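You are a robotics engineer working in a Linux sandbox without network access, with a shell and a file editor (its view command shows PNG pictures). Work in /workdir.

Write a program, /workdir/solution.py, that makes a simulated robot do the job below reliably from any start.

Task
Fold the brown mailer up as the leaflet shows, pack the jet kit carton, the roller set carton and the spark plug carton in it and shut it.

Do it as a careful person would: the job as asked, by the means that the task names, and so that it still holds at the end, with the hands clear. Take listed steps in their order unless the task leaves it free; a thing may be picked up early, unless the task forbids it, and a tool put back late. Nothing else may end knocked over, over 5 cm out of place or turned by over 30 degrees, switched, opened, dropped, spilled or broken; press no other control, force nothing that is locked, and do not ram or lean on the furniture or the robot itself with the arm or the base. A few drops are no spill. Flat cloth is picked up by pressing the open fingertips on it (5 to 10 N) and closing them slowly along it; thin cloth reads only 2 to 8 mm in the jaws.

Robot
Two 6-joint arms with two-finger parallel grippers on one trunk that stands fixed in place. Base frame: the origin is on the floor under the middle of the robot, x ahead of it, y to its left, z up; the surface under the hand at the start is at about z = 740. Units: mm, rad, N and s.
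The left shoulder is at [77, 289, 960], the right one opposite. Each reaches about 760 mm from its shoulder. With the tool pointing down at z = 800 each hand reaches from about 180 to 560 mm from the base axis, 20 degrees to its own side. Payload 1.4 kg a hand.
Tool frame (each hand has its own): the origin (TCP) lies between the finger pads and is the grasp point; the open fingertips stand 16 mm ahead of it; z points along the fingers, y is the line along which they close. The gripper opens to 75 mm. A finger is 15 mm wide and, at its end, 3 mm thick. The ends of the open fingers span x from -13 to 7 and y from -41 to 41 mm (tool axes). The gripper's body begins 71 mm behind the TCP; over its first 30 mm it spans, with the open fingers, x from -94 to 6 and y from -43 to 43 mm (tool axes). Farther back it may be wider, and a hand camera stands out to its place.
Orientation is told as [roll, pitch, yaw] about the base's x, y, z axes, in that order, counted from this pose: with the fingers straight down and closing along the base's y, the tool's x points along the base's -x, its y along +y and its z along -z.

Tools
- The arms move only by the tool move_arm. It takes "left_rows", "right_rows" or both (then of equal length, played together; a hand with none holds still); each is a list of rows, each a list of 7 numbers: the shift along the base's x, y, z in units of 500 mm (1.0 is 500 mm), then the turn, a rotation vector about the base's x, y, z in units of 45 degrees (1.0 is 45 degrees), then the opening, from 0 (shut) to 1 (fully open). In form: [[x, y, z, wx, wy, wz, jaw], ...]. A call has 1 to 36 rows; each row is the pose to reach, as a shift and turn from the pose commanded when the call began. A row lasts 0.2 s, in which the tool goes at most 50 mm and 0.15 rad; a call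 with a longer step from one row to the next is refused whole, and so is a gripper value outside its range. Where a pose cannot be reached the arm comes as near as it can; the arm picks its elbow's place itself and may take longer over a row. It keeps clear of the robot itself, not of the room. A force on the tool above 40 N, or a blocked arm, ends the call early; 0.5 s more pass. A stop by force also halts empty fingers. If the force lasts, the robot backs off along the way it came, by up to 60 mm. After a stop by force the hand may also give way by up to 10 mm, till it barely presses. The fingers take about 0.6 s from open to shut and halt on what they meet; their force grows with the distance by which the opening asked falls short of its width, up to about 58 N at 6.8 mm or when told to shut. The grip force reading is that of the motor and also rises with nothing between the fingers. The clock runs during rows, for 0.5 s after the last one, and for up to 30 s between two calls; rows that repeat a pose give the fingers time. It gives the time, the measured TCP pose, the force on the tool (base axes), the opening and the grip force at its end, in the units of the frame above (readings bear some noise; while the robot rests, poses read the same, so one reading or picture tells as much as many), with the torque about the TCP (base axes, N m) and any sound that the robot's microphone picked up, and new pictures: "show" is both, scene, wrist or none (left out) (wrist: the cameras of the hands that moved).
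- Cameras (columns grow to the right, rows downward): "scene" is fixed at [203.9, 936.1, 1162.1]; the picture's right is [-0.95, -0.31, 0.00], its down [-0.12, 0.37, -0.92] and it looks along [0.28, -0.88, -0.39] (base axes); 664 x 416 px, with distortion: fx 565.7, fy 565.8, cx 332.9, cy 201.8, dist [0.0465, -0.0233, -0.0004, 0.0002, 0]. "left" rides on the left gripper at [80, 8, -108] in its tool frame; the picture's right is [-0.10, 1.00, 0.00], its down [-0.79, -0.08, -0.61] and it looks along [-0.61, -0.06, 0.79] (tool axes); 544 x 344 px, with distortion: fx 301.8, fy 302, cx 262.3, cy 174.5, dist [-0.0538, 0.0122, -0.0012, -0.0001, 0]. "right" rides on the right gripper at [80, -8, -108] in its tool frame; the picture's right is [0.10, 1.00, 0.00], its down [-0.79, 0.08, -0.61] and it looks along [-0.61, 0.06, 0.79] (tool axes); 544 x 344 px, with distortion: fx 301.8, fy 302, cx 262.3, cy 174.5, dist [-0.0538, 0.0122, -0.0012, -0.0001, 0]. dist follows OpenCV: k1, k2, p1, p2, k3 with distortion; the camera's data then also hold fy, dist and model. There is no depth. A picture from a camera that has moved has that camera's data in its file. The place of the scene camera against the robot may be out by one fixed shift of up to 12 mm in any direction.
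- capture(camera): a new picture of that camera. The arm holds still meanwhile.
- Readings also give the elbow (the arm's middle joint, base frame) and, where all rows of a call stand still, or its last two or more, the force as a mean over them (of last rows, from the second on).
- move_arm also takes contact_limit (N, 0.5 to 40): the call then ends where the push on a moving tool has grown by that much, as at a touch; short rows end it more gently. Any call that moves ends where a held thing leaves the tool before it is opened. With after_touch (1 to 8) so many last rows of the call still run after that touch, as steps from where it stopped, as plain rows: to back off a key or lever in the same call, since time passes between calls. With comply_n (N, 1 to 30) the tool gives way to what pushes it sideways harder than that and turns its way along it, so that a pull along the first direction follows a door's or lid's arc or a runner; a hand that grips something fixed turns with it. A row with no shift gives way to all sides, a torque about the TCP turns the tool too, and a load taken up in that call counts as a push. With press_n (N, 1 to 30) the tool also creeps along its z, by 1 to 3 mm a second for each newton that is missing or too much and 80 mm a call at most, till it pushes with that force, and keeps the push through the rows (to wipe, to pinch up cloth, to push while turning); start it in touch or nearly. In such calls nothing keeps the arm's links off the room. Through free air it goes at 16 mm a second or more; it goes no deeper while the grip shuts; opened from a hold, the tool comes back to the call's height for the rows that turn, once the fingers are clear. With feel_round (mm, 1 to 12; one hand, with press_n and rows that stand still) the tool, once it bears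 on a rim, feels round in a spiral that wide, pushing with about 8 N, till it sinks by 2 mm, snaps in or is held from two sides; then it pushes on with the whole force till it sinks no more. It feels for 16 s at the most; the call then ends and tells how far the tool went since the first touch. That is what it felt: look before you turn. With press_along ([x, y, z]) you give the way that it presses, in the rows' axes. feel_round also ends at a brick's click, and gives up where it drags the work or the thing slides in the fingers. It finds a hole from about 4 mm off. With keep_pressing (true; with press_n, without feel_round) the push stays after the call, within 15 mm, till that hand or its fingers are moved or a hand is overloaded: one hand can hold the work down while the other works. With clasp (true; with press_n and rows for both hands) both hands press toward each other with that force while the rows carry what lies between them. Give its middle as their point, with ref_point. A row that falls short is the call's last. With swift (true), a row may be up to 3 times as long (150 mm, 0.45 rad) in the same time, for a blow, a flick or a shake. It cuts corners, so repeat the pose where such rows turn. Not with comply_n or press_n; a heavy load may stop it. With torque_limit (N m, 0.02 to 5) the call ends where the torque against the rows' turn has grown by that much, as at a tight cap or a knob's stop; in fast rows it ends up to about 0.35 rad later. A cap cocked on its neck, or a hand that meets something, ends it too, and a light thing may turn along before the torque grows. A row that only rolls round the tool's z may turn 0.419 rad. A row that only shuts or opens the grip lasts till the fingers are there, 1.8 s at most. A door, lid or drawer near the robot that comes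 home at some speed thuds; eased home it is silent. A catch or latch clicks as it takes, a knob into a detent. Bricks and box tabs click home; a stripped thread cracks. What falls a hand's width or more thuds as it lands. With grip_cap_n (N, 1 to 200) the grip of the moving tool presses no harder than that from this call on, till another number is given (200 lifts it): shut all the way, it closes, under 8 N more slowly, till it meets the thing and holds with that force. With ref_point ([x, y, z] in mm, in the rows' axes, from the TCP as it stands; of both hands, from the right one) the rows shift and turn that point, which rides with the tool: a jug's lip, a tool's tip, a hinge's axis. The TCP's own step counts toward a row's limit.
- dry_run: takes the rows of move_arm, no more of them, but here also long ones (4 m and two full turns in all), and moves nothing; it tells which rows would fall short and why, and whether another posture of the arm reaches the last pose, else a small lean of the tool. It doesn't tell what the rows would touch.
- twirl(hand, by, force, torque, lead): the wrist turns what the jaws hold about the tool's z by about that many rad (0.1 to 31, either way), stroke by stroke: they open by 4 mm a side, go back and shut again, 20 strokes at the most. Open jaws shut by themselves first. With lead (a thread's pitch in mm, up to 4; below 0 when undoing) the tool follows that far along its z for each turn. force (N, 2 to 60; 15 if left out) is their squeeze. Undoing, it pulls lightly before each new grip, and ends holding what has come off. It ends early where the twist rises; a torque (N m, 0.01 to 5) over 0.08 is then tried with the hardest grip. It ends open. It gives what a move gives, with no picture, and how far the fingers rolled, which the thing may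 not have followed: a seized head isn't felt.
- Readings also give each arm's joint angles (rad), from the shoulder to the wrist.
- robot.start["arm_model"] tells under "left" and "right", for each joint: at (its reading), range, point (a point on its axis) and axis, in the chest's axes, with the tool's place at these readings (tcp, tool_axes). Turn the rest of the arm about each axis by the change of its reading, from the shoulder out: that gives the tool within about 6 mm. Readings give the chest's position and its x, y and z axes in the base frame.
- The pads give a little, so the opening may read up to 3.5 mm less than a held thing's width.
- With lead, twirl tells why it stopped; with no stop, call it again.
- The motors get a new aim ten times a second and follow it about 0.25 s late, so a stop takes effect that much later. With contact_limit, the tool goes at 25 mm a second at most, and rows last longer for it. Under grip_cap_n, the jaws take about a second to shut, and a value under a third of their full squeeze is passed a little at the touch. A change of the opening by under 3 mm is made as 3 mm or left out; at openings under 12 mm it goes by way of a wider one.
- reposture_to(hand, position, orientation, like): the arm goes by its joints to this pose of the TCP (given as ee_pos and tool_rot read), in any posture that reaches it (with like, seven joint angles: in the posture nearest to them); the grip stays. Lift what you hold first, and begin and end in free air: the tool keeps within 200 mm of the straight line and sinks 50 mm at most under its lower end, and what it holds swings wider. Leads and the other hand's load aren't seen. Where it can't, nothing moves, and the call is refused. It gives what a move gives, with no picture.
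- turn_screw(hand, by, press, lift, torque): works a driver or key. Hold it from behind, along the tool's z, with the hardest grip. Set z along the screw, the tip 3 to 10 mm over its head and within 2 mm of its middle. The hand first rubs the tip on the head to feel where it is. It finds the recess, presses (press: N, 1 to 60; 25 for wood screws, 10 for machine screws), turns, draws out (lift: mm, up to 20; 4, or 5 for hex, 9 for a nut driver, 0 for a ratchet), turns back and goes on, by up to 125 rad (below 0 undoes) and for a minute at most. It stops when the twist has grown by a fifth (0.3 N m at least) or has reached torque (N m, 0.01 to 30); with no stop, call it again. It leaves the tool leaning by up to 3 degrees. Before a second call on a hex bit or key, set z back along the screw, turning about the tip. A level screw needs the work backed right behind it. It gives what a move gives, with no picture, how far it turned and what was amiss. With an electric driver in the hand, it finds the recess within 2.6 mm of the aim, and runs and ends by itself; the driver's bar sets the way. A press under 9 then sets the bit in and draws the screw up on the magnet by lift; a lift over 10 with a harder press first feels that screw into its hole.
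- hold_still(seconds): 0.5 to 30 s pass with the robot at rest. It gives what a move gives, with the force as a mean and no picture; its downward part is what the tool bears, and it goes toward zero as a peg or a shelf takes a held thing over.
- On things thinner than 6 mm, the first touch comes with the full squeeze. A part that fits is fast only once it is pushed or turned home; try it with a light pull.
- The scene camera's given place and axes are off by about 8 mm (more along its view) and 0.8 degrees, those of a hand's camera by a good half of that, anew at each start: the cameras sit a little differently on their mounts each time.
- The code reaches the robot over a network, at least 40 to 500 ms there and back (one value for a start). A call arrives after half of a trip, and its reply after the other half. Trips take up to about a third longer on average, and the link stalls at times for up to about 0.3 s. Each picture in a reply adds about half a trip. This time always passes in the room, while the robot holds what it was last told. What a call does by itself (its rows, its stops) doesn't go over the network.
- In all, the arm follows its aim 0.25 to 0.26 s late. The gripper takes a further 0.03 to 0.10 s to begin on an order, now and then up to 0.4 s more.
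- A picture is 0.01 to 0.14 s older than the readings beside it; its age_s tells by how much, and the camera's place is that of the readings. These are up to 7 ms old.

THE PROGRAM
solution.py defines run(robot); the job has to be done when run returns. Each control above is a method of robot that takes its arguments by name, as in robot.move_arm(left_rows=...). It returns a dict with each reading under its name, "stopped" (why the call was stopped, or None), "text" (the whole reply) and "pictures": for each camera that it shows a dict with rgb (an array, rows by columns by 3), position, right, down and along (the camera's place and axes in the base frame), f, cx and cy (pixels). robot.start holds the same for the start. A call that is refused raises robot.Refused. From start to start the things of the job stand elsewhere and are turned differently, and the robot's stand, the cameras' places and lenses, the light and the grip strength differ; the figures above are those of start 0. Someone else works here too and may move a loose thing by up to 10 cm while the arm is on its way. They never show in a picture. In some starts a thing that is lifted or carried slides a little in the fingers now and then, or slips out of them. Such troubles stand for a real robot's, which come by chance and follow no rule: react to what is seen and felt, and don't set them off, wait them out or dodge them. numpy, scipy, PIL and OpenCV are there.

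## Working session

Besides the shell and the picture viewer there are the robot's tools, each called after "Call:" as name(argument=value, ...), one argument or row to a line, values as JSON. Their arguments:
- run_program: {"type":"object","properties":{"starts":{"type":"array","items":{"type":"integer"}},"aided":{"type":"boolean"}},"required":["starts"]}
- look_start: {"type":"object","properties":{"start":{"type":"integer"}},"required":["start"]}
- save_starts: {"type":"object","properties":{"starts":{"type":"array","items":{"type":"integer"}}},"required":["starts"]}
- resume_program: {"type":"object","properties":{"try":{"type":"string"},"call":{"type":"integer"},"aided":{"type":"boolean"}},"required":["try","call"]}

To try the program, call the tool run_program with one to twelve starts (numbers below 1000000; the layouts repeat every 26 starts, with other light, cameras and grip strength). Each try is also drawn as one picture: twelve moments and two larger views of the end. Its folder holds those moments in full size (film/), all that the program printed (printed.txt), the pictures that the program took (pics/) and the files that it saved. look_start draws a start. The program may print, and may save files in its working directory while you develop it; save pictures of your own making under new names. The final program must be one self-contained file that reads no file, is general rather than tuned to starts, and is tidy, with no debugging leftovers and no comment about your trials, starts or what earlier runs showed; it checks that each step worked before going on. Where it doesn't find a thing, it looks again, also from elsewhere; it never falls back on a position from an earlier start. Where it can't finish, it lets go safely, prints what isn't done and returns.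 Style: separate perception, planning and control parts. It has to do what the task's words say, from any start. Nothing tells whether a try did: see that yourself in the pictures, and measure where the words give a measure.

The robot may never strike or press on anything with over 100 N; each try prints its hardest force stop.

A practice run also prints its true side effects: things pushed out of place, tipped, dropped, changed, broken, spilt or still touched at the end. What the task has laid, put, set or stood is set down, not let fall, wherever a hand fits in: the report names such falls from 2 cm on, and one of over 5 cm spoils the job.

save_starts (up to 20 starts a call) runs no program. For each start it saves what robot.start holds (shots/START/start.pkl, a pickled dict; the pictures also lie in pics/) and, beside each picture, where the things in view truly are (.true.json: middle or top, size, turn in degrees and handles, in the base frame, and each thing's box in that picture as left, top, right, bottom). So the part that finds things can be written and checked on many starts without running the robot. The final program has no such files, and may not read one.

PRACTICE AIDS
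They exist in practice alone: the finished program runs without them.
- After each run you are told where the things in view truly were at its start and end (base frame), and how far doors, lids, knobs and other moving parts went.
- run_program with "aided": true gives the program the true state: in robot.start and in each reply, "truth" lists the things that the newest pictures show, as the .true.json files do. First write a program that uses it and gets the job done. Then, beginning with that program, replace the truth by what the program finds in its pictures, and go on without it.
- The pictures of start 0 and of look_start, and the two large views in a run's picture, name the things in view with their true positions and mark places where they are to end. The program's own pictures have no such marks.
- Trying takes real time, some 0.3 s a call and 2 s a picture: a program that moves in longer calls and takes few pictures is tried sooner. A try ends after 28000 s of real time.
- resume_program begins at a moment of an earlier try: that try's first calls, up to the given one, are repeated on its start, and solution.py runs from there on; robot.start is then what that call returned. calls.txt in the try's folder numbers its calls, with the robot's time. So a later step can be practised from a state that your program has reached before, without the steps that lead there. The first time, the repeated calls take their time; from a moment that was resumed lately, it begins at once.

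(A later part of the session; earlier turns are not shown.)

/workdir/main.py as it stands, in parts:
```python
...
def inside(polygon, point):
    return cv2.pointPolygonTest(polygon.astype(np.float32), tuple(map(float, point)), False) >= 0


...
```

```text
truly, at the end (base frame, mm): brown mailer right wall top middle [372.0, -101.0, 815.0], turned to 81.3 degrees (shut 90.0, open 0.0); brown mailer left wall top middle [371.0, 99.0, 815.0], turned to 81.2 degrees (shut 90.0, open 0.0); brown mailer right front ear middle [338.0, -101.0, 777.0], turned to 89.6 degrees (shut 90.0, open 0.0); brown mailer left front ear middle [337.0, 99.0, 777.0], turned to 89.6 degrees (shut 90.0, open 0.0); brown mailer right outer wall middle [372.0, -104.0, 778.0], turned to 89.7 degrees (shut 90.0, open 0.0); brown mailer left outer wall middle [371.0, 103.0, 778.0], turned to 89.7 degrees (shut 90.0, open 0.0); brown mailer right inner wall middle [372.0, -97.0, 780.0], turned to 98.1 degrees (shut 90.0, open 0.0); brown mailer left inner wall middle [371.0, 96.0, 780.0], turned to 98.2 degrees (shut 90.0, open 0.0); brown mailer right lid wing middle [373.0, -89.0, 785.0], turned to 98.4 degrees (shut 90.0, open 0.0); brown mailer left lid wing middle [373.0, 88.0, 785.0], turned to 97.5 degrees (shut 90.0, open 0.0); brown mailer lid middle [372.0, -1.0, 812.0], turned to 91.4 degrees (shut 90.0, open 0.0); brown mailer front wall middle [310.0, -1.0, 778.0], turned to 89.3 degrees (shut 90.0, open 0.0); brown mailer tuck flap middle [313.0, -1.0, 777.0], turned to 88.3 degrees (shut 90.0, open 0.0); brown mailer back wall middle [432.0, -1.0, 778.0], turned to 90.8 degrees (shut 90.0, open 0.0)
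truly, parts that move: brown mailer right inner wall turns from 90 (shut) to 0 (open) degrees: 0 at the start, 0 to 109.2 on the way, 98.1 at the end; brown mailer right wall top turns from 90 (shut) to 0 (open) degrees: 0 at the start, 0 to 99.3 on the way, 81.3 at the end; brown mailer right outer wall turns from 90 (shut) to 0 (open) degrees: 0 at the start, 0 to 90.4 on the way, 89.7 at the end; brown mailer right back ear turns from 90 (shut) to 0 (open) degrees: 0 at the start, 0 to 163.7 on the way, 89.6 at the end; brown mailer right front ear turns from 90 (shut) to 0 (open) degrees: -0 at the start, -27.9 to 152 on the way, 89.6 at the end; brown mailer right lid wing turns from 90 (shut) to 0 (open) degrees: 0 at the start, 0 to 166.9 on the way, 98.4 at the end; brown mailer back wall turns from 90 (shut) to 0 (open) degrees: -0 at the start, -0 to 91.1 on the way, 90.8 at the end; brown mailer front wall turns from 90 (shut) to 0 (open) degrees: 0 at the start, 0 to 147.2 on the way, 89.3 at the end
Trying again to pack the jet kit carton: the jet kit carton has moved.
Trying again to pack the jet kit carton: the jet kit carton has moved.
The mailer is folded, packed and shut.

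start 431: the program ran to its end; ended at 956 s after 478 calls; force stops 0; side effects: none; picture: runs/079_start431/film.png
truly, at the start (base frame, mm): brown mailer middle [430.0, -14.0, 741.0], turned -89.0 degrees; jet kit carton middle [418.0, 330.0, 748.0], turned -118.0 degrees; brown mailer inside top [434.0, -14.0, 743.0], turned -89.0 degrees; roller set carton middle [512.0, -343.0, 749.0], turned 130.0 degrees; spark plug carton middle [349.0, -416.0, 750.0], turned -13.0 degrees; brown mailer right front ear middle [336.0, -144.0, 741.0], turned to -0.0 degrees (shut 90.0, open 0.0); brown mailer left front ear middle [331.0, 112.0, 741.0], turned to -0.0 degrees (shut 90.0, open 0.0); brown mailer right wall top middle [433.0, -194.0, 741.0], turned to 0.0 degrees (shut 90.0, open 0.0); brown mailer right outer wall middle [432.0, -154.0, 741.0], turned to 0.0 degrees (shut 90.0, open 0.0); brown mailer right inner wall middle [434.0, -233.0, 741.0], turned to 0.0 degrees (shut 90.0, open 0.0); brown mailer front wall middle [332.0, -16.0, 741.0], turned to 0.0 degrees (shut 90.0, open 0.0); brown mailer left outer wall middle [428.0, 126.0, 741.0], turned to 0.0 degrees (shut 90.0, open 0.0); brown mailer left wall top middle [427.0, 165.0, 741.0], turned to 0.0 degrees (shut 90.0, open 0.0); brown mailer right back ear middle [529.0, -140.0, 741.0], turned to 0.0 degrees (shut 90.0, open 0.0); brown mailer left inner wall middle [426.0, 205.0, 741.0], turned to 0.0 degrees (shut 90.0, open 0.0); brown mailer back wall middle [528.0, -13.0, 741.0], turned to -0.0 degrees (shut 90.0, open 0.0)
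truly, at the end (base frame, mm): brown mailer right wall top middle [367.0, -105.0, 815.0], turned to 82.1 degrees (shut 90.0, open 0.0); brown mailer left wall top middle [370.0, 95.0, 815.0], turned to 81.2 degrees (shut 90.0, open 0.0); brown mailer right outer wall middle [367.0, -109.0, 778.0], turned to 89.7 degrees (shut 90.0, open 0.0); brown mailer left front ear middle [336.0, 95.0, 777.0], turned to 89.6 degrees (shut 90.0, open 0.0); brown mailer right inner wall middle [367.0, -102.0, 779.0], turned to 97.3 degrees (shut 90.0, open 0.0); brown mailer right lid wing middle [368.0, -93.0, 785.0], turned to 99.9 degrees (shut 90.0, open 0.0); brown mailer left outer wall middle [370.0, 98.0, 778.0], turned to 89.7 degrees (shut 90.0, open 0.0); brown mailer left inner wall middle [370.0, 91.0, 780.0], turned to 98.2 degrees (shut 90.0, open 0.0); brown mailer left lid wing middle [371.0, 82.0, 785.0], turned to 99.3 degrees (shut 90.0, open 0.0); brown mailer lid middle [369.0, -5.0, 812.0], turned to 91.2 degrees (shut 90.0, open 0.0); brown mailer front wall middle [307.0, -4.0, 778.0], turned to 89.3 degrees (shut 90.0, open 0.0); brown mailer tuck flap middle [310.0, -4.0, 777.0], turned to 88.5 degrees (shut 90.0, open 0.0); brown mailer back wall middle [429.0, -6.0, 778.0], turned to 91.0 degrees (shut 90.0, open 0.0)
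truly, parts that move: brown mailer right front ear turns from 90 (shut) to 0 (open) degrees: -0 at the start, -27.9 to 148.7 on the way, 89.6 at the end; brown mailer left front ear turns from 90 (shut) to 0 (open) degrees: -0 at the start, -27.9 to 149.7 on the way, 89.6 at the end; brown mailer right wall top turns from 90 (shut) to 0 (open) degrees: 0 at the start, 0 to 99.1 on the way, 82.1 at the end; brown mailer right outer wall turns from 90 (shut) to 0 (open) degrees: 0 at the start, 0 to 90.3 on the way, 89.7 at the end; brown mailer right inner wall turns from 90 (shut) to 0 (open) degrees: 0 at the start, 0 to 99.6 on the way, 97.3 at the end; brown mailer front wall turns from 90 (shut) to 0 (open) degrees: 0 at the start, 0 to 147.1 on the way, 89.3 at the end; brown mailer left outer wall turns from 90 (shut) to 0 (open) degrees: 0 at the start, 0 to 90.4 on the way, 89.7 at the end; brown mailer left wall top turns from 90 (shut) to 0 (open) degrees: 0 at the start, 0 to 99.4 on the way, 81.2 at the end
The mailer is folded, packed and shut.

start 432: the program ran to its end; ended at 1024 s after 502 calls; force stops 0; side effects: none; picture: runs/079_start432/film.png
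truly, at the start (base frame, mm): brown mailer middle [358.0, 6.0, 741.0], turned -52.0 degrees; jet kit carton middle [383.0, 313.0, 748.0], turned -104.0 degrees; brown mailer inside top [361.0, 8.0, 743.0], turned -52.0 degrees; roller set carton middle [496.0, -426.0, 749.0], turned 13.0 degrees; spark plug carton middle [366.0, -331.0, 750.0], turned -104.0 degrees; brown mailer left outer wall middle [271.0, 115.0, 741.0], turned to 0.0 degrees (shut 90.0, open 0.0); brown mailer right front ear middle [361.0, -154.0, 741.0], turned to -0.0 degrees (shut 90.0, open 0.0); brown mailer left back ear middle [354.0, 166.0, 741.0], turned to 0.0 degrees (shut 90.0, open 0.0); brown mailer left wall top middle [246.0, 146.0, 741.0], turned to 0.0 degrees (shut 90.0, open 0.0); brown mailer back wall middle [434.0, 67.0, 741.0], turned to -0.0 degrees (shut 90.0, open 0.0); brown mailer left front ear middle [203.0, 45.0, 741.0], turned to -0.0 degrees (shut 90.0, open 0.0); brown mailer left inner wall middle [221.0, 177.0, 741.0], turned to 0.0 degrees (shut 90.0, open 0.0); brown mailer front wall middle [281.0, -55.0, 741.0], turned to 0.0 degrees (shut 90.0, open 0.0); brown mailer right wall top middle [469.0, -135.0, 741.0], turned to 0.0 degrees (shut 90.0, open 0.0); brown mailer right outer wall middle [445.0, -104.0, 741.0], turned to 0.0 degrees (shut 90.0, open 0.0); brown mailer left lid wing middle [436.0, 220.0, 741.0], turned to 0.0 degrees (shut 90.0, open 0.0)
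truly, at the end (base frame, mm): brown mailer middle [363.0, 0.0, 741.0], turned -90.0 degrees; brown mailer left wall top middle [363.0, 100.0, 815.0], turned to 81.4 degrees (shut 90.0, open 0.0); brown mailer right wall top middle [362.0, -101.0, 815.0], turned to 81.3 degrees (shut 90.0, open 0.0); brown mailer left front ear middle [329.0, 100.0, 777.0], turned to 89.6 degrees (shut 90.0, open 0.0); brown mailer left outer wall middle [363.0, 103.0, 778.0], turned to 89.7 degrees (shut 90.0, open 0.0); brown mailer right outer wall middle [362.0, -104.0, 778.0], turned to 89.7 degrees (shut 90.0, open 0.0); brown mailer left inner wall middle [363.0, 96.0, 780.0], turned to 97.9 degrees (shut 90.0, open 0.0); brown mailer right inner wall middle [362.0, -97.0, 780.0], turned to 98.1 degrees (shut 90.0, open 0.0); brown mailer left lid wing middle [365.0, 88.0, 785.0], turned to 98.2 degrees (shut 90.0, open 0.0); brown mailer right lid wing middle [363.0, -89.0, 785.0], turned to 98.0 degrees (shut 90.0, open 0.0); brown mailer lid middle [363.0, 0.0, 812.0], turned to 91.4 degrees (shut 90.0, open 0.0); brown mailer front wall middle [301.0, 0.0, 778.0], turned to 89.3 degrees (shut 90.0, open 0.0); brown mailer tuck flap middle [304.0, 0.0, 777.0], turned to 88.3 degrees (shut 90.0, open 0.0); brown mailer back wall middle [424.0, -1.0, 778.0], turned to 90.8 degrees (shut 90.0, open 0.0)
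truly, parts that move: brown mailer left outer wall turns from 90 (shut) to 0 (open) degrees: 0 at the start, 0 to 90.3 on the way, 89.7 at the end; brown mailer right front ear turns from 90 (shut) to 0 (open) degrees: -0 at the start, -27.9 to 149 on the way, 89.6 at the end; brown mailer left back ear turns from 90 (shut) to 0 (open) degrees: 0 at the start, 0 to 162.5 on the way, 89.6 at the end; brown mailer left wall top turns from 90 (shut) to 0 (open) degrees: 0 at the start, 0 to 99.8 on the way, 81.4 at the end; brown mailer back wall turns from 90 (shut) to 0 (open) degrees: -0 at the start, -0 to 91.1 on the way, 90.8 at the end; brown mailer left front ear turns from 90 (shut) to 0 (open) degrees: -0 at the start, -27.9 to 151.6 on the way, 89.6 at the end; brown mailer left inner wall turns from 90 (shut) to 0 (open) degrees: 0 at the start, 0 to 111 on the way, 97.9 at the end; brown mailer front wall turns from 90 (shut) to 0 (open) degrees: 0 at the start, 0 to 147.1 on the way, 89.3 at the end
The mailer is folded, packed and shut.

start 435: the program ran to its end; ended at 1125 s after 526 calls; force stops 0; side effects: none; picture: runs/079_start435/film.png
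truly, at the start (base frame, mm): brown mailer middle [411.0, 5.0, 741.0], turned -116.0 degrees; jet kit carton middle [368.0, 418.0, 748.0], turned 32.0 degrees; brown mailer inside top [415.0, 4.0, 743.0], turned -116.0 degrees; roller set carton middle [513.0, -265.0, 749.0], turned -37.0 degrees; spark plug carton middle [420.0, -312.0, 750.0], turned -68.0 degrees; brown mailer right wall top middle [332.0, -156.0, 741.0], turned to 0.0 degrees (shut 90.0, open 0.0); brown mailer right inner wall middle [315.0, -191.0, 741.0], turned to 0.0 degrees (shut 90.0, open 0.0); brown mailer right outer wall middle [350.0, -120.0, 741.0], turned to 0.0 degrees (shut 90.0, open 0.0); brown mailer right back ear middle [442.0, -152.0, 741.0], turned to 0.0 degrees (shut 90.0, open 0.0); brown mailer right front ear middle [268.0, -67.0, 741.0], turned to -0.0 degrees (shut 90.0, open 0.0); brown mailer front wall middle [323.0, 48.0, 741.0], turned to 0.0 degrees (shut 90.0, open 0.0); brown mailer right lid wing middle [533.0, -188.0, 741.0], turned to 0.0 degrees (shut 90.0, open 0.0); brown mailer back wall middle [499.0, -38.0, 741.0], turned to -0.0 degrees (shut 90.0, open 0.0); brown mailer left front ear middle [381.0, 162.0, 741.0], turned to -0.0 degrees (shut 90.0, open 0.0); brown mailer lid middle [586.0, -80.0, 741.0], turned to -0.0 degrees (shut 90.0, open 0.0); brown mailer left outer wall middle [473.0, 131.0, 741.0], turned to 0.0 degrees (shut 90.0, open 0.0)
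truly, at the end (base frame, mm): brown mailer right wall top middle [368.0, -101.0, 815.0], turned to 82.3 degrees (shut 90.0, open 0.0); brown mailer left wall top middle [368.0, 99.0, 815.0], turned to 82.0 degrees (shut 90.0, open 0.0); brown mailer right outer wall middle [368.0, -104.0, 778.0], turned to 89.7 degrees (shut 90.0, open 0.0); brown mailer left front ear middle [334.0, 99.0, 777.0], turned to 89.6 degrees (shut 90.0, open 0.0); brown mailer left outer wall middle [368.0, 103.0, 778.0], turned to 89.7 degrees (shut 90.0, open 0.0); brown mailer right inner wall middle [368.0, -97.0, 779.0], turned to 97.1 degrees (shut 90.0, open 0.0); brown mailer right lid wing middle [370.0, -89.0, 785.0], turned to 98.3 degrees (shut 90.0, open 0.0); brown mailer left inner wall middle [368.0, 96.0, 779.0], turned to 97.4 degrees (shut 90.0, open 0.0); brown mailer left lid wing middle [369.0, 87.0, 785.0], turned to 99.1 degrees (shut 90.0, open 0.0); brown mailer lid middle [368.0, -1.0, 812.0], turned to 91.2 degrees (shut 90.0, open 0.0); brown mailer front wall middle [306.0, -1.0, 778.0], turned to 89.3 degrees (shut 90.0, open 0.0); brown mailer tuck flap middle [309.0, -1.0, 777.0], turned to 88.5 degrees (shut 90.0, open 0.0); brown mailer back wall middle [429.0, -1.0, 778.0], turned to 91.0 degrees (shut 90.0, open 0.0)
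truly, parts that move: brown mailer right wall top turns from 90 (shut) to 0 (open) degrees: 0 at the start, 0 to 99.4 on the way, 82.3 at the end; brown mailer right inner wall turns from 90 (shut) to 0 (open) degrees: 0 at the start, 0 to 110 on the way, 97.1 at the end; brown mailer right outer wall turns from 90 (shut) to 0 (open) degrees: 0 at the start, 0 to 90.3 on the way, 89.7 at the end; brown mailer right back ear turns from 90 (shut) to 0 (open) degrees: 0 at the start, -0.5 to 162.8 on the way, 89.6 at the end; brown mailer right front ear turns from 90 (shut) to 0 (open) degrees: -0 at the start, -27.9 to 150.3 on the way, 89.6 at the end; brown mailer front wall turns from 90 (shut) to 0 (open) degrees: 0 at the start, 0 to 147.2 on the way, 89.3 at the end; brown mailer right lid wing turns from 90 (shut) to 0 (open) degrees: 0 at the start, 0 to 166.5 on the way, 98.3 at the end; brown mailer back wall turns from 90 (shut) to 0 (open) degrees: -0 at the start, -0 to 91.1 on the way, 91 at the end
Trying again to pack the jet kit carton: stopped in row 1 (left hand): the held thing left the tool; the commanded pose is now the measured one.
The mailer is folded, packed and shut.

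start 436: the program ran to its end; ended at 1059 s after 511 calls; force stops 0; side effects: none; picture: runs/079_start436/film.png
truly, at the start (base frame, mm): brown mailer middle [341.0, -22.0, 741.0], turned -76.0 degrees; jet kit carton middle [339.0, 283.0, 748.0], turned -114.0 degrees; brown mailer inside top [344.0, -21.0, 743.0], turned -76.0 degrees; roller set carton middle [414.0, -410.0, 749.0], turned 117.0 degrees; spark plug carton middle [322.0, -420.0, 750.0], turned -60.0 degrees; brown mailer left front ear middle [217.0, 79.0, 741.0], turned to -0.0 degrees (shut 90.0, open 0.0); brown mailer front wall middle [246.0, -45.0, 741.0], turned to 0.0 degrees (shut 90.0, open 0.0); brown mailer left outer wall middle [308.0, 114.0, 741.0], turned to 0.0 degrees (shut 90.0, open 0.0); brown mailer right inner wall middle [392.0, -235.0, 741.0], turned to 0.0 degrees (shut 90.0, open 0.0); brown mailer right wall top middle [383.0, -197.0, 741.0], turned to 0.0 degrees (shut 90.0, open 0.0); brown mailer left wall top middle [298.0, 153.0, 741.0], turned to 0.0 degrees (shut 90.0, open 0.0); brown mailer right outer wall middle [373.0, -158.0, 741.0], turned to 0.0 degrees (shut 90.0, open 0.0); brown mailer right front ear middle [276.0, -169.0, 741.0], turned to -0.0 degrees (shut 90.0, open 0.0); brown mailer left inner wall middle [289.0, 191.0, 741.0], turned to 0.0 degrees (shut 90.0, open 0.0); brown mailer left back ear middle [405.0, 125.0, 741.0], turned to 0.0 degrees (shut 90.0, open 0.0); brown mailer back wall middle [436.0, 1.0, 741.0], turned to -0.0 degrees (shut 90.0, open 0.0)
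truly, at the end (base frame, mm): brown mailer left wall top middle [377.0, 104.0, 815.0], turned to 81.2 degrees (shut 90.0, open 0.0); brown mailer right wall top middle [385.0, -96.0, 815.0], turned to 82.4 degrees (shut 90.0, open 0.0); brown mailer left front ear middle [343.0, 103.0, 777.0], turned to 89.6 degrees (shut 90.0, open 0.0); brown mailer left outer wall middle [377.0, 107.0, 778.0], turned to 89.7 degrees (shut 90.0, open 0.0); brown mailer right front ear middle [351.0, -97.0, 777.0], turned to 89.6 degrees (shut 90.0, open 0.0); brown mailer left inner wall middle [377.0, 100.0, 780.0], turned to 98.2 degrees (shut 90.0, open 0.0); brown mailer left lid wing middle [379.0, 92.0, 785.0], turned to 98.8 degrees (shut 90.0, open 0.0); brown mailer right outer wall middle [386.0, -99.0, 778.0], turned to 89.7 degrees (shut 90.0, open 0.0); brown mailer right inner wall middle [385.0, -92.0, 779.0], turned to 97.0 degrees (shut 90.0, open 0.0); brown mailer right lid wing middle [386.0, -83.0, 785.0], turned to 99.9 degrees (shut 90.0, open 0.0); brown mailer lid middle [382.0, 4.0, 812.0], turned to 91.2 degrees (shut 90.0, open 0.0); brown mailer front wall middle [319.0, 1.0, 778.0], turned to 89.3 degrees (shut 90.0, open 0.0); brown mailer tuck flap middle [322.0, 2.0, 777.0], turned to 88.5 degrees (shut 90.0, open 0.0); brown mailer back wall middle [442.0, 7.0, 778.0], turned to 91.0 degrees (shut 90.0, open 0.0)
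truly, parts that move: brown mailer left front ear turns from 90 (shut) to 0 (open) degrees: -0 at the start, -27.9 to 149.3 on the way, 89.6 at the end; brown mailer front wall turns from 90 (shut) to 0 (open) degrees: 0 at the start, 0 to 147.1 on the way, 89.3 at the end; brown mailer left outer wall turns from 90 (shut) to 0 (open) degrees: 0 at the start, -0.7 to 90.3 on the way, 89.7 at the end; brown mailer right inner wall turns from 90 (shut) to 0 (open) degrees: 0 at the start, 0 to 109.6 on the way, 97 at the end; brown mailer right wall top turns from 90 (shut) to 0 (open) degrees: 0 at the start, 0 to 99.1 on the way, 82.4 at the end; brown mailer left wall top turns from 90 (shut) to 0 (open) degrees: 0 at the start, 0 to 99.9 on the way, 81.2 at the end; brown mailer right outer wall turns from 90 (shut) to 0 (open) degrees: 0 at the start, 0 to 90.3 on the way, 89.7 at the end; brown mailer right front ear turns from 90 (shut) to 0 (open) degrees: -0 at the start, -27.9 to 149.8 on the way, 89.6 at the end
The mailer is folded, packed and shut.

start 438: the program ran to its end; ended at 1056 s after 519 calls; force stops 0; side effects: none; picture: runs/079_start438/film.png
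truly, at the start (base frame, mm): brown mailer middle [341.0, -11.0, 741.0], turned -71.0 degrees; jet kit carton middle [371.0, 304.0, 748.0], turned 23.0 degrees; brown mailer inside top [345.0, -10.0, 743.0], turned -71.0 degrees; roller set carton middle [452.0, -387.0, 749.0], turned 151.0 degrees; spark plug carton middle [329.0, -368.0, 750.0], turned -143.0 degrees; brown mailer left outer wall middle [296.0, 121.0, 741.0], turned to 0.0 degrees (shut 90.0, open 0.0); brown mailer left wall top middle [283.0, 159.0, 741.0], turned to 0.0 degrees (shut 90.0, open 0.0); brown mailer left back ear middle [391.0, 141.0, 741.0], turned to 0.0 degrees (shut 90.0, open 0.0); brown mailer left inner wall middle [270.0, 196.0, 741.0], turned to 0.0 degrees (shut 90.0, open 0.0); brown mailer left front ear middle [208.0, 78.0, 741.0], turned to -0.0 degrees (shut 90.0, open 0.0); brown mailer right wall top middle [400.0, -181.0, 741.0], turned to 0.0 degrees (shut 90.0, open 0.0); brown mailer right front ear middle [291.0, -163.0, 741.0], turned to -0.0 degrees (shut 90.0, open 0.0); brown mailer right inner wall middle [412.0, -218.0, 741.0], turned to 0.0 degrees (shut 90.0, open 0.0); brown mailer right outer wall middle [387.0, -143.0, 741.0], turned to 0.0 degrees (shut 90.0, open 0.0); brown mailer back wall middle [434.0, 21.0, 741.0], turned to -0.0 degrees (shut 90.0, open 0.0); brown mailer front wall middle [249.0, -43.0, 741.0], turned to 0.0 degrees (shut 90.0, open 0.0)
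truly, at the end (base frame, mm): brown mailer right wall top middle [369.0, -106.0, 815.0], turned to 80.6 degrees (shut 90.0, open 0.0); brown mailer left wall top middle [373.0, 94.0, 815.0], turned to 81.4 degrees (shut 90.0, open 0.0); brown mailer right outer wall middle [369.0, -109.0, 778.0], turned to 89.7 degrees (shut 90.0, open 0.0); brown mailer right inner wall middle [369.0, -102.0, 780.0], turned to 98.8 degrees (shut 90.0, open 0.0); brown mailer left front ear middle [339.0, 95.0, 777.0], turned to 89.6 degrees (shut 90.0, open 0.0); brown mailer right lid wing middle [371.0, -93.0, 785.0], turned to 99.3 degrees (shut 90.0, open 0.0); brown mailer left outer wall middle [373.0, 98.0, 778.0], turned to 89.7 degrees (shut 90.0, open 0.0); brown mailer left inner wall middle [373.0, 91.0, 780.0], turned to 97.9 degrees (shut 90.0, open 0.0); brown mailer left lid wing middle [374.0, 82.0, 785.0], turned to 99.2 degrees (shut 90.0, open 0.0); brown mailer lid middle [371.0, -6.0, 812.0], turned to 91.2 degrees (shut 90.0, open 0.0); brown mailer front wall middle [309.0, -5.0, 778.0], turned to 89.3 degrees (shut 90.0, open 0.0); brown mailer tuck flap middle [312.0, -5.0, 777.0], turned to 88.5 degrees (shut 90.0, open 0.0); brown mailer back wall middle [432.0, -7.0, 778.0], turned to 91.0 degrees (shut 90.0, open 0.0)
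truly, parts that move: brown mailer left outer wall turns from 90 (shut) to 0 (open) degrees: 0 at the start, 0 to 90.3 on the way, 89.7 at the end; brown mailer left wall top turns from 90 (shut) to 0 (open) degrees: 0 at the start, 0 to 99.5 on the way, 81.4 at the end; brown mailer left back ear turns from 90 (shut) to 0 (open) degrees: 0 at the start, -1 to 161.8 on the way, 89.6 at the end; brown mailer left inner wall turns from 90 (shut) to 0 (open) degrees: 0 at the start, 0 to 109.7 on the way, 97.9 at the end; brown mailer left front ear turns from 90 (shut) to 0 (open) degrees: -0 at the start, -29.7 to 149.1 on the way, 89.6 at the end; brown mailer right wall top turns from 90 (shut) to 0 (open) degrees: 0 at the start, 0 to 99.4 on the way, 80.6 at the end; brown mailer right front ear turns from 90 (shut) to 0 (open) degrees: -0 at the start, -29.7 to 151.8 on the way, 89.6 at the end; brown mailer right inner wall turns from 90 (shut) to 0 (open) degrees: 0 at the start, 0 to 111 on the way, 98.8 at the end
The mailer is folded, packed and shut.

start 440: the program ran to its end; ended at 1253 s after 556 calls; force stops 0; side effects: none; picture: runs/079_start440/film.png
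truly, at the start (base frame, mm): brown mailer middle [322.0, 21.0, 741.0], turned -55.0 degrees; jet kit carton middle [279.0, 358.0, 748.0], turned -135.0 degrees; brown mailer inside top [325.0, 23.0, 743.0], turned -55.0 degrees; roller set carton middle [411.0, -330.0, 749.0], turned -63.0 degrees; spark plug carton middle [257.0, -317.0, 750.0], turned 74.0 degrees; brown mailer left back ear middle [329.0, 181.0, 741.0], turned to 0.0 degrees (shut 90.0, open 0.0); brown mailer left outer wall middle [242.0, 136.0, 741.0], turned to 0.0 degrees (shut 90.0, open 0.0); brown mailer back wall middle [403.0, 77.0, 741.0], turned to -0.0 degrees (shut 90.0, open 0.0); brown mailer left wall top middle [220.0, 169.0, 741.0], turned to 0.0 degrees (shut 90.0, open 0.0); brown mailer right front ear middle [315.0, -139.0, 741.0], turned to -0.0 degrees (shut 90.0, open 0.0); brown mailer left inner wall middle [197.0, 201.0, 741.0], turned to 0.0 degrees (shut 90.0, open 0.0); brown mailer left front ear middle [170.0, 71.0, 741.0], turned to -0.0 degrees (shut 90.0, open 0.0); brown mailer left lid wing middle [414.0, 230.0, 741.0], turned to 0.0 degrees (shut 90.0, open 0.0); brown mailer right outer wall middle [402.0, -94.0, 741.0], turned to 0.0 degrees (shut 90.0, open 0.0); brown mailer front wall middle [242.0, -34.0, 741.0], turned to 0.0 degrees (shut 90.0, open 0.0); brown mailer lid middle [482.0, 132.0, 741.0], turned to -0.0 degrees (shut 90.0, open 0.0)
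truly, at the end (base frame, mm): brown mailer right wall top middle [368.0, -105.0, 815.0], turned to 81.5 degrees (shut 90.0, open 0.0); brown mailer left wall top middle [366.0, 96.0, 815.0], turned to 80.8 degrees (shut 90.0, open 0.0); brown mailer right outer wall middle [368.0, -108.0, 778.0], turned to 89.7 degrees (shut 90.0, open 0.0); brown mailer left front ear middle [332.0, 95.0, 777.0], turned to 89.6 degrees (shut 90.0, open 0.0); brown mailer right inner wall middle [368.0, -101.0, 780.0], turned to 97.9 degrees (shut 90.0, open 0.0); brown mailer left outer wall middle [366.0, 99.0, 778.0], turned to 89.7 degrees (shut 90.0, open 0.0); brown mailer right lid wing middle [369.0, -92.0, 785.0], turned to 99.0 degrees (shut 90.0, open 0.0); brown mailer left inner wall middle [366.0, 92.0, 780.0], turned to 98.6 degrees (shut 90.0, open 0.0); brown mailer left lid wing middle [368.0, 83.0, 785.0], turned to 98.4 degrees (shut 90.0, open 0.0); brown mailer lid middle [368.0, -5.0, 812.0], turned to 91.4 degrees (shut 90.0, open 0.0); brown mailer front wall middle [305.0, -5.0, 778.0], turned to 89.3 degrees (shut 90.0, open 0.0); brown mailer tuck flap middle [308.0, -5.0, 777.0], turned to 88.2 degrees (shut 90.0, open 0.0); brown mailer back wall middle [428.0, -4.0, 778.0], turned to 90.8 degrees (shut 90.0, open 0.0)
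truly, parts that move: brown mailer left back ear turns from 90 (shut) to 0 (open) degrees: 0 at the start, 0 to 160.6 on the way, 89.9 at the end; brown mailer left outer wall turns from 90 (shut) to 0 (open) degrees: 0 at the start, 0 to 90.3 on the way, 89.7 at the end; brown mailer back wall turns from 90 (shut) to 0 (open) degrees: -0 at the start, -0 to 91.1 on the way, 90.8 at the end; brown mailer left wall top turns from 90 (shut) to 0 (open) degrees: 0 at the start, 0 to 99.5 on the way, 80.8 at the end; brown mailer right front ear turns from 90 (shut) to 0 (open) degrees: -0 at the start, -27.9 to 150.1 on the way, 89.6 at the end; brown mailer left inner wall turns from 90 (shut) to 0 (open) degrees: 0 at the start, 0 to 111.3 on the way, 98.6 at the end; brown mailer left front ear turns from 90 (shut) to 0 (open) degrees: -0 at the start, -27.9 to 150.2 on the way, 89.6 at the end; brown mailer left lid wing turns from 90 (shut) to 0 (open) degrees: 0 at the start, 0 to 166.4 on the way, 98.4 at the end
Trying again to pack the roller set carton: stopped in row 1 (right hand): the held thing left the tool; the commanded pose is now the measured one.
The mailer is folded, packed and shut.
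```

```bash
cd /workdir && cmp solution.py tmp/v4.py && echo same && wc solution.py && ls runs | tail -14 && ls runs/079_start440 && ls runs/079_start440/pics | head -100 && cat t35.py
```

```text
same
  2597  14555 130452 solution.py
077_start413
078_start392
079_start392
079_start417
079_start418
079_start423
079_start424
079_start428
079_start431
079_start432
079_start435
079_start436
079_start438
079_start440
calls.txt
film
film.png
pics
printed.txt
solution.py
000_left.json
000_left.png
000_right.json
000_right.png
000_scene.json
000_scene.png
001_left.json
001_left.png
002_right.json
002_right.png
003_scene.json
003_scene.png
005_left.json
005_left.png
006_right.json
006_right.png
007_scene.json
007_scene.png
009_scene.json
009_scene.png
011_left.json
011_left.png
014_left.json
014_left.png
016_left.json
016_left.png
019_left.json
019_left.png
021_left.json
021_left.png
024_left.json
024_left.png
026_left.json
026_left.png
030_left.json
030_left.png
032_left.json
032_left.png
035_left.json
035_left.png
037_right.json
037_right.png
040_right.json
040_right.png
042_right.json
042_right.png
045_right.json
045_right.png
047_right.json
047_right.png
050_right.json
050_right.png
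052_right.json
052_right.png
055_right.json
055_right.png
058_left.json
058_left.png
059_right.json
059_right.png
061_left.json
061_left.png
062_right.json
062_right.png
065_left.json
065_left.png
066_right.json
066_right.png
067_scene.json
067_scene.png
069_left.json
069_left.png
072_left.json
072_left.png
075_right.json
075_right.png
078_right.json
078_right.png
080_right.json
080_right.png
085_right.json
085_right.png
094_right.json
094_right.png
107_left.json
107_left.png
108_right.json
108_right.png
109_scene.json
109_scene.png
119_left.json
119_left.png
120_right.json
120_right.png
121_scene.json
121_scene.png
123_scene.json
123_scene.png
125_left.json
125_left.png
import sys,cv2,glob,numpy as np
from tools import montage
run=sys.argv[1]; ims=[]
for n in sys.argv[3:]:
    f=glob.glob(f'runs/{run}/pics/{n}_*.png')[0]; im=cv2.imread(f)[...,::-1].copy(); im=cv2.resize(im,(544,344)); cv2.putText(im,f.split('/')[-1],(3,14),0,.5,(255,255,0)); ims.append(im)
montage(ims,int(sys.argv[2]))
```

```bash
cd /workdir && for d in runs/079_*; do echo "== $d"; tail -n 8 $d/printed.txt | cut -c1-200; done
```

```text
== runs/079_start392
The mailer is folded, packed and shut.
== runs/079_start417
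Trying again to bring the blank within reach: the roller set carton has moved.
Trying again to bring the blank within reach: the roller set carton has moved.
The mailer is folded, packed and shut.
== runs/079_start418
The mailer is folded, packed and shut.
== runs/079_start423
The mailer is folded, packed and shut.
== runs/079_start424
The mailer is folded, packed and shut.
== runs/079_start428
Trying again to pack the jet kit carton: the jet kit carton has moved.
Trying again to pack the jet kit carton: the jet kit carton has moved.
The mailer is folded, packed and shut.
== runs/079_start431
The mailer is folded, packed and shut.
== runs/079_start432
The mailer is folded, packed and shut.
== runs/079_start435
Trying again to pack the jet kit carton: stopped in row 1 (left hand): the held thing left the tool; the commanded pose is now the measured one.
The mailer is folded, packed and shut.
== runs/079_start436
The mailer is folded, packed and shut.
== runs/079_start438
The mailer is folded, packed and shut.
== runs/079_start440
Trying again to pack the roller set carton: stopped in row 1 (right hand): the held thing left the tool; the commanded pose is now the measured one.
The mailer is folded, packed and shut.
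```

```bash
cd /workdir && ls runs/079_start440/pics/*.png | xargs -n1 basename | tr '\n' ' '; echo; ls runs/079_start440/film; grep -n "def " solution.py | sed -n '150,260p'; tail -n 90 solution.py
```

```text
000_left.png 000_right.png 000_scene.png 001_left.png 002_right.png 003_scene.png 005_left.png 006_right.png 007_scene.png 009_scene.png 011_left.png 014_left.png 016_left.png 019_left.png 021_left.png 024_left.png 026_left.png 030_left.png 032_left.png 035_left.png 037_right.png 040_right.png 042_right.png 045_right.png 047_right.png 050_right.png 052_right.png 055_right.png 058_left.png 059_right.png 061_left.png 062_right.png 065_left.png 066_right.png 067_scene.png 069_left.png 072_left.png 075_right.png 078_right.png 080_right.png 085_right.png 094_right.png 107_left.png 108_right.png 109_scene.png 119_left.png 120_right.png 121_scene.png 123_scene.png 125_left.png 127_left.png 130_left.png 132_left.png 134_left.png 136_left.png 139_left.png 141_left.png 144_left.png 146_left.png 148_right.png 150_right.png 153_right.png 155_right.png 157_right.png 160_right.png 162_right.png 164_right.png 166_right.png 199_left.png 200_right.png 201_scene.png 214_left.png 215_right.png 216_scene.png 232_left.png 233_right.png 234_scene.png 250_left.png 251_right.png 252_scene.png 267_left.png 268_right.png 269_scene.png 285_left.png 286_right.png 287_scene.png 292_left.png 293_scene.png 302_left.png 303_scene.png 313_right.png 314_scene.png 317_right.png 318_scene.png 328_right.png 329_scene.png 352_left.png 353_right.png 354_scene.png 367_left.png 368_scene.png 393_left.png 394_right.png 395_scene.png 404_left.png 405_right.png 406_scene.png 410_left.png 417_left.png 421_left.png 433_left.png 434_right.png 435_scene.png 439_right.png 448_left.png 449_right.png 450_scene.png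 454_right.png 465_left.png 466_right.png 467_scene.png 471_right.png 481_left.png 482_right.png 483_scene.png 497_left.png 498_right.png 499_scene.png 515_left.png 516_right.png 517_scene.png 533_left.png 534_right.png 535_scene.png 554_left.png 555_right.png 556_scene.png 593_left.png 594_right.png 595_scene.png 
00_0s.png
01_42s.png
02_107s.png
03_198s.png
04_324s.png
05_478s.png
06_591s.png
07_672s.png
08_800s.png
09_958s.png
10_1138s.png
11_1253s.png
1438:    def swing(self, joints, gaps=None, **options):
1451:    def reach(self, ways, **options):
1455:    def lag(self, name):
1458:    def sweep(self, paths, stride=3, limit=6.0, tolerance=np.inf):
1474:    def pause(self, seconds):
1477:    def play(self, plans, **options):
1507:    def subdivide(self, queue):
1521:    def send(self, rows, options):
1547:    def accept_pose(self):
1554:    def lower(self, name, step, firmness):
1560:    def withdraw(self):
1579:    def __init__(self, motion, pose, worker):
1586:    def work_with(self, sideways):
1590:    def to_base(self, way):
1594:    def from_base(self, way):
1598:    def tip(self, name):
1601:    def move(self, work=(), hold=(), step=35.0, **options):
1605:    def reach(self, work=None, hold=None, **options):
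1609:    def sweep(self, path, **options):
1612:    def follow_holder(self):
1624:    def __init__(self, motion):
1630:    def capture(self, camera):
1633:    def park(self, hands=HANDS):
1636:    def views_from(self, eye, target, hands=HANDS):
1647:    def survey(self):
1673:    def map_table(self, views):
1677:    def calibrate(self, count):
1707:    def view_of(self, name, target):
1715:    def search_carton(self, name):
1733:    def look(self, moved=(), hands=HANDS):
1745:    def measure(self, views, moved):
1756:def flap_axes(outward, yaw, lean, pitch=0.0):
1761:def on_flap(pivot, outward, radius, angle, behind=0.0):
1770:    def __init__(self, motion, scout):
1774:    def angle(self):
1777:    def near_side(self):
1780:    def stance(self, worker):
1784:    def press(stance, spot, force):
1789:    def unpress(stance, spot):
1793:    def check_grip(self, name, part, layers=1):
1798:    def held_down(self, stance):
1811:    def check_hold(self, stance):
1815:    def slide_box(self, name, end):
1831:    def slide_blank(self, target):
1855:    def start_front_wall(self):
1861:        def finger(u, z, lean, push=(0, 0, 0)):
1864:        def lever(lean, follow, depth, top, push):
1865:            def edge(angle):
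1896:    def behind_front_wall(self, angle, gap):
1903:    def crease_front_wall(self, top):
1920:    def crease_back_ear(self, side, top):
1927:        def finger(at, lean=30, push=(0, 0, 0)):
1930:        def behind(angle):
1950:    def crease_front_ear(self, side, top):
1954:        def on_wall(tilt, angle, gap=0, radius=50):
1958:        def behind(angle, distance=4.5):
1979:    def turn_back_wall(self):
1984:        def on_ear(angle, gap=0):
1998:    def trim_back_wall(self, change, force=12):
2005:    def let_go(self, name, away=(-10, 0, 90)):
2010:    def raise_back_wall(self):
2040:    def grip_side_wall(self, side):
2048:    def start_side_wall(self, side):
2054:        def rolled(angle, force):
2057:        def under(angle):
2073:    def roll_side_wall(self, side, creased):
2077:        def rising(angle):
2082:        def over(angle):
2090:        def astride(z, gap, lean=0):
2094:        def curled(angle):
2130:    def middle(self, carton):
2134:    def in_box(self, carton):
2137:    def way_home(self, carton):
2141:    def hover(self, hand, way):
2148:    def pick_up(self, name, grip):
2170:    def carrying(self, name, hand):
2183:    def drag(self, hand, path):
2193:    def draw_out(self, name):
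2207:    def any_grips(self, name):
2210:    def set_aside(self, name, keep_clear):
2231:    def pack(self, name):
2255:    def settle(self, carton):
2260:        def finger(at):
2269:def toward_lid(angle):
2279:    def hinge(self, v):
2283:    def lid_lean(self):
2287:    def on_front_wall(gap, height=50):
2290:    def grip_front_wall(self, stance):
2296:    def release_front_wall(self, stance):
2300:    def centre_box(self):
2311:    def lid_stance(self):
2316:    def crease_tuck(self, top):
2321:        def on_tuck(lid, tuck, gap=0, force=0.0):
2337:    def crease_wing(self, side, top):
2345:        def behind(angle):
2355:        def astride(gap):
2371:    def crease_lid(self, top):
2375:        def behind(angle, force=0.0):
2389:    def shut(self):
2393:        def on_tuck(lid, tuck):
2403:        def on_lid(lid, force):
2433:    def __init__(self, robot):
2442:    def angle(self):
2445:    def steps(self):
2459:    def position_blank(self):
2477:    def crease(self, panel, bend, tops, rests, moved=()):
2492:    def fold_front_wall(self):
2503:    def fold_back_ear(self, side):
2506:    def fold_front_ear(self, side):
2510:    def fold_side_wall(self, side):
2534:    def pack(self, name):
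                    ("front wall",))

    def fold_side_wall(self, side):
        walls, panels = self.walls, [f"{side} {part}" for part in ("outer wall", "wall top", "inner wall")]
        if side == "left":
            walls.grip_side_wall("right")
        elif self.motion.opening("left") > 10:
            walls.raise_back_wall()
        if self.angle[panels[0]] < 14:
            walls.start_side_wall(side)
            self.angle[panels[0]] = 23.0
            self.scout.look(panels[:1], hands=(side,))
        if self.angle[panels[0]] < 14:
            raise Trouble(f"no finger gets under the {side} side wall")
        while self.rolls_left[side]:
            self.rolls_left[side] -= 1
            if walls.roll_side_wall(side, creased=self.angle[panels[1]] + self.angle[panels[2]] > 40):
                break
            self.angle.update(zip(panels, (52.0, 48.0, 65.0)))
            self.scout.look(panels, hands=(side,))
        else:
            raise Stuck(f"the {side} side wall does not lock")
        self.angle.update(zip(panels, (90.0, 82.0, 98.0)))
        walls.let_go(OTHER[side])
        self.scout.look(("back wall",))

    def pack(self, name):
        if not any(map(self.packer.in_box, self.world.cartons.values())):
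            self.lid.centre_box()
        if not self.packer.in_box(self.world.cartons[name]):
            self.packer.pack(name)
        for _ in range(2):
            carton = self.check_packed(name)
            if np.linalg.norm(self.packer.way_home(carton)) < 14:
                return
            self.packer.settle(carton)
        self.check_packed(name)

    def check_packed(self, name):
        carton = find_packed(self.scout.look(), self.scout.colours, name, self.world.mailer.pose)
        self.world.cartons[name] = carton = carton or self.scout.search_carton(name)
        if not self.packer.in_box(carton):
            raise Trouble(f"the {name} carton is not in the mailer")
        return carton

    def fold_tuck(self):
        self.lid.centre_box()
        self.crease("tuck", self.lid.crease_tuck, (116, 130), (48, 70), ("lid",))

    def fold_wing(self, side):
        self.lid.centre_box()
        self.crease(f"{side} wing", partial(self.lid.crease_wing, side), (163, 174), (88, 102), ("lid",))

    def fold_lid(self):
        self.lid.centre_box()
        self.crease("lid", self.lid.crease_lid, (38, 55), (9, 23), ("tuck",))

    def shut_lid(self):
        self.lid.shut()
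        self.angle.update(lid=90.0, tuck=90.0)
        self.scout.look(("lid", "tuck"))
        if self.angle["lid"] + self.angle["back wall"] < 177.5:
            raise Trouble("the lid does not stay shut")

    def attempt(self, name, step, tries=6):
        """Runs a step.  After a mishap the hands let go, the mailer is looked for anew and the step starts over."""
        for count in range(1, tries + 1):
            try:
                if count > 1 and self.world.table:
                    self.scout.look(MailerFit.NAMES)
                return step()
            except Trouble as trouble:
                self.motion.withdraw()
                if count == tries or isinstance(trouble, Stuck):
                    raise
                print(f"Trying again to {name}: {trouble}.")


def run(robot):
    job = Job(robot)
    steps = job.steps()
    for done, (name, step) in enumerate(steps):
        try:
            job.attempt(name, step)
        except Trouble as trouble:
            print(f"Stopped: {trouble}.  Not done: {'; '.join(name for name, _ in steps[done:])}.")
            return
    with suppress(Trouble):
        job.scout.park()
    print("The mailer is folded, packed and shut.")
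```

View /workdir/runs/079_start440/film.png

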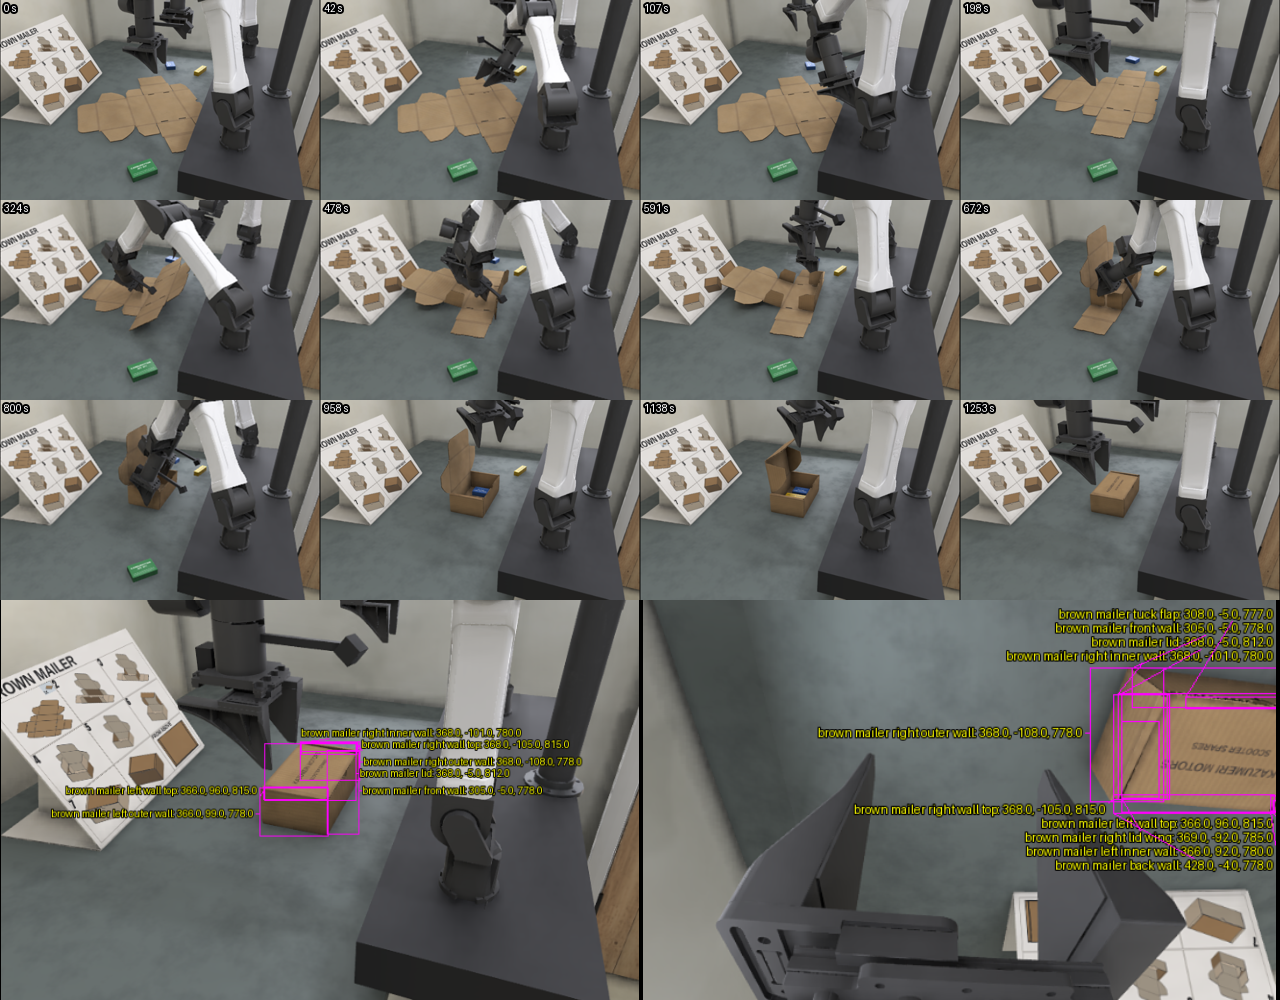

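```bash
cd /workdir && cat > t_inside.py <<'E'
import cv2,glob,numpy as np,os
ims=[]
for d in sorted(glob.glob('runs/079_*')):
    sc=sorted(glob.glob(d+'/pics/*_scene.png'))
    # the last lone hand picture is the close look before the last pick; the next full look is after packing
    nums=[int(os.path.basename(f)[:3]) for f in sc]
    hands=sorted(glob.glob(d+'/pics/*_left.png')+glob.glob(d+'/pics/*_right.png'))
    lone=[int(os.path.basename(f)[:3]) for f in hands if not any(0<n-int(os.path.basename(f)[:3])<=2 for n in nums)]
    n=min(k for k in nums if k>max(lone))
    pair=[]
    for k,s in ((n-2,'left'),(n-1,'right')):
        im=cv2.imread(f'{d}/pics/{k:03d}_{s}.png')
        im=cv2.resize(im,(408,258),interpolation=cv2.INTER_AREA)
        cv2.putText(im,f'{d[-3:]} {k} {s}',(3,250),0,.55,(0,255,255),2)
        pair.append(im)
    ims.append(np.hstack(pair))
cv2.imwrite('tmp/inside.png',np.vstack([np.hstack(ims[i:i+2]) for i in range(0,12,2)]))
E
python3 t_inside.py
```

```text
[ WARN:0@0.136] global loadsave.cpp:275 findDecoder imread_('runs/079_start428/pics/506_left.png'): can't open/read file: check file path/integrity
Traceback (most recent call last):
  File "/workdir/t_inside.py", line 13, in <module>
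    im=cv2.resize(im,(408,258),interpolation=cv2.INTER_AREA)
cv2.error: OpenCV(4.12.0) /io/opencv/modules/imgproc/src/resize.cpp:4208: error: (-215:Assertion failed) !ssize.empty() in function 'resize'
```

View /workdir/tmp/inside.png

```text
The path /workdir/tmp/inside.png does not exist. Please provide a valid path.
```

```bash
cd /workdir && ls runs/079_start428/pics/*.png | xargs -n1 basename | tail -n 40 | tr '\n' ' '; cat > t_inside.py <<'E'
import cv2,glob,numpy as np,os
num=lambda f:int(os.path.basename(f)[:3])
ims=[]
for d in sorted(glob.glob('runs/079_*')):
    nums=[num(f) for f in sorted(glob.glob(d+'/pics/*_scene.png'))]
    hands=sorted(glob.glob(d+'/pics/*_left.png')+glob.glob(d+'/pics/*_right.png'))
    lone=[num(f) for f in hands if not any(0<n-num(f)<=2 for n in nums)]
    full=[k for k in nums if k>max(lone) and os.path.exists(f'{d}/pics/{k-2:03d}_left.png') and os.path.exists(f'{d}/pics/{k-1:03d}_right.png')]
    n=min(full)
    pair=[]
    for k,s in ((n-2,'left'),(n-1,'right')):
        im=cv2.imread(f'{d}/pics/{k:03d}_{s}.png')
        im=cv2.resize(im,(408,258),interpolation=cv2.INTER_AREA)
        cv2.putText(im,f'{d[-3:]} {k} {s}',(3,250),0,.55,(0,255,255),2)
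        pair.append(im)
    ims.append(np.hstack(pair))
cv2.imwrite('tmp/inside.png',np.vstack([np.hstack(ims[i:i+2]) for i in range(0,12,2)]))
E
python3 t_inside.py
```

```text
370_right.png 371_scene.png 380_left.png 381_right.png 382_scene.png 386_left.png 391_left.png 392_right.png 393_scene.png 397_left.png 402_left.png 403_right.png 404_scene.png 408_left.png 419_left.png 420_right.png 421_scene.png 425_right.png 436_left.png 437_right.png 438_scene.png 442_right.png 452_left.png 453_right.png 454_scene.png 468_left.png 469_right.png 470_scene.png 487_left.png 488_right.png 489_scene.png 505_left.png 506_right.png 508_scene.png 528_left.png 529_right.png 530_scene.png 568_left.png 569_right.png 570_scene.png 
```

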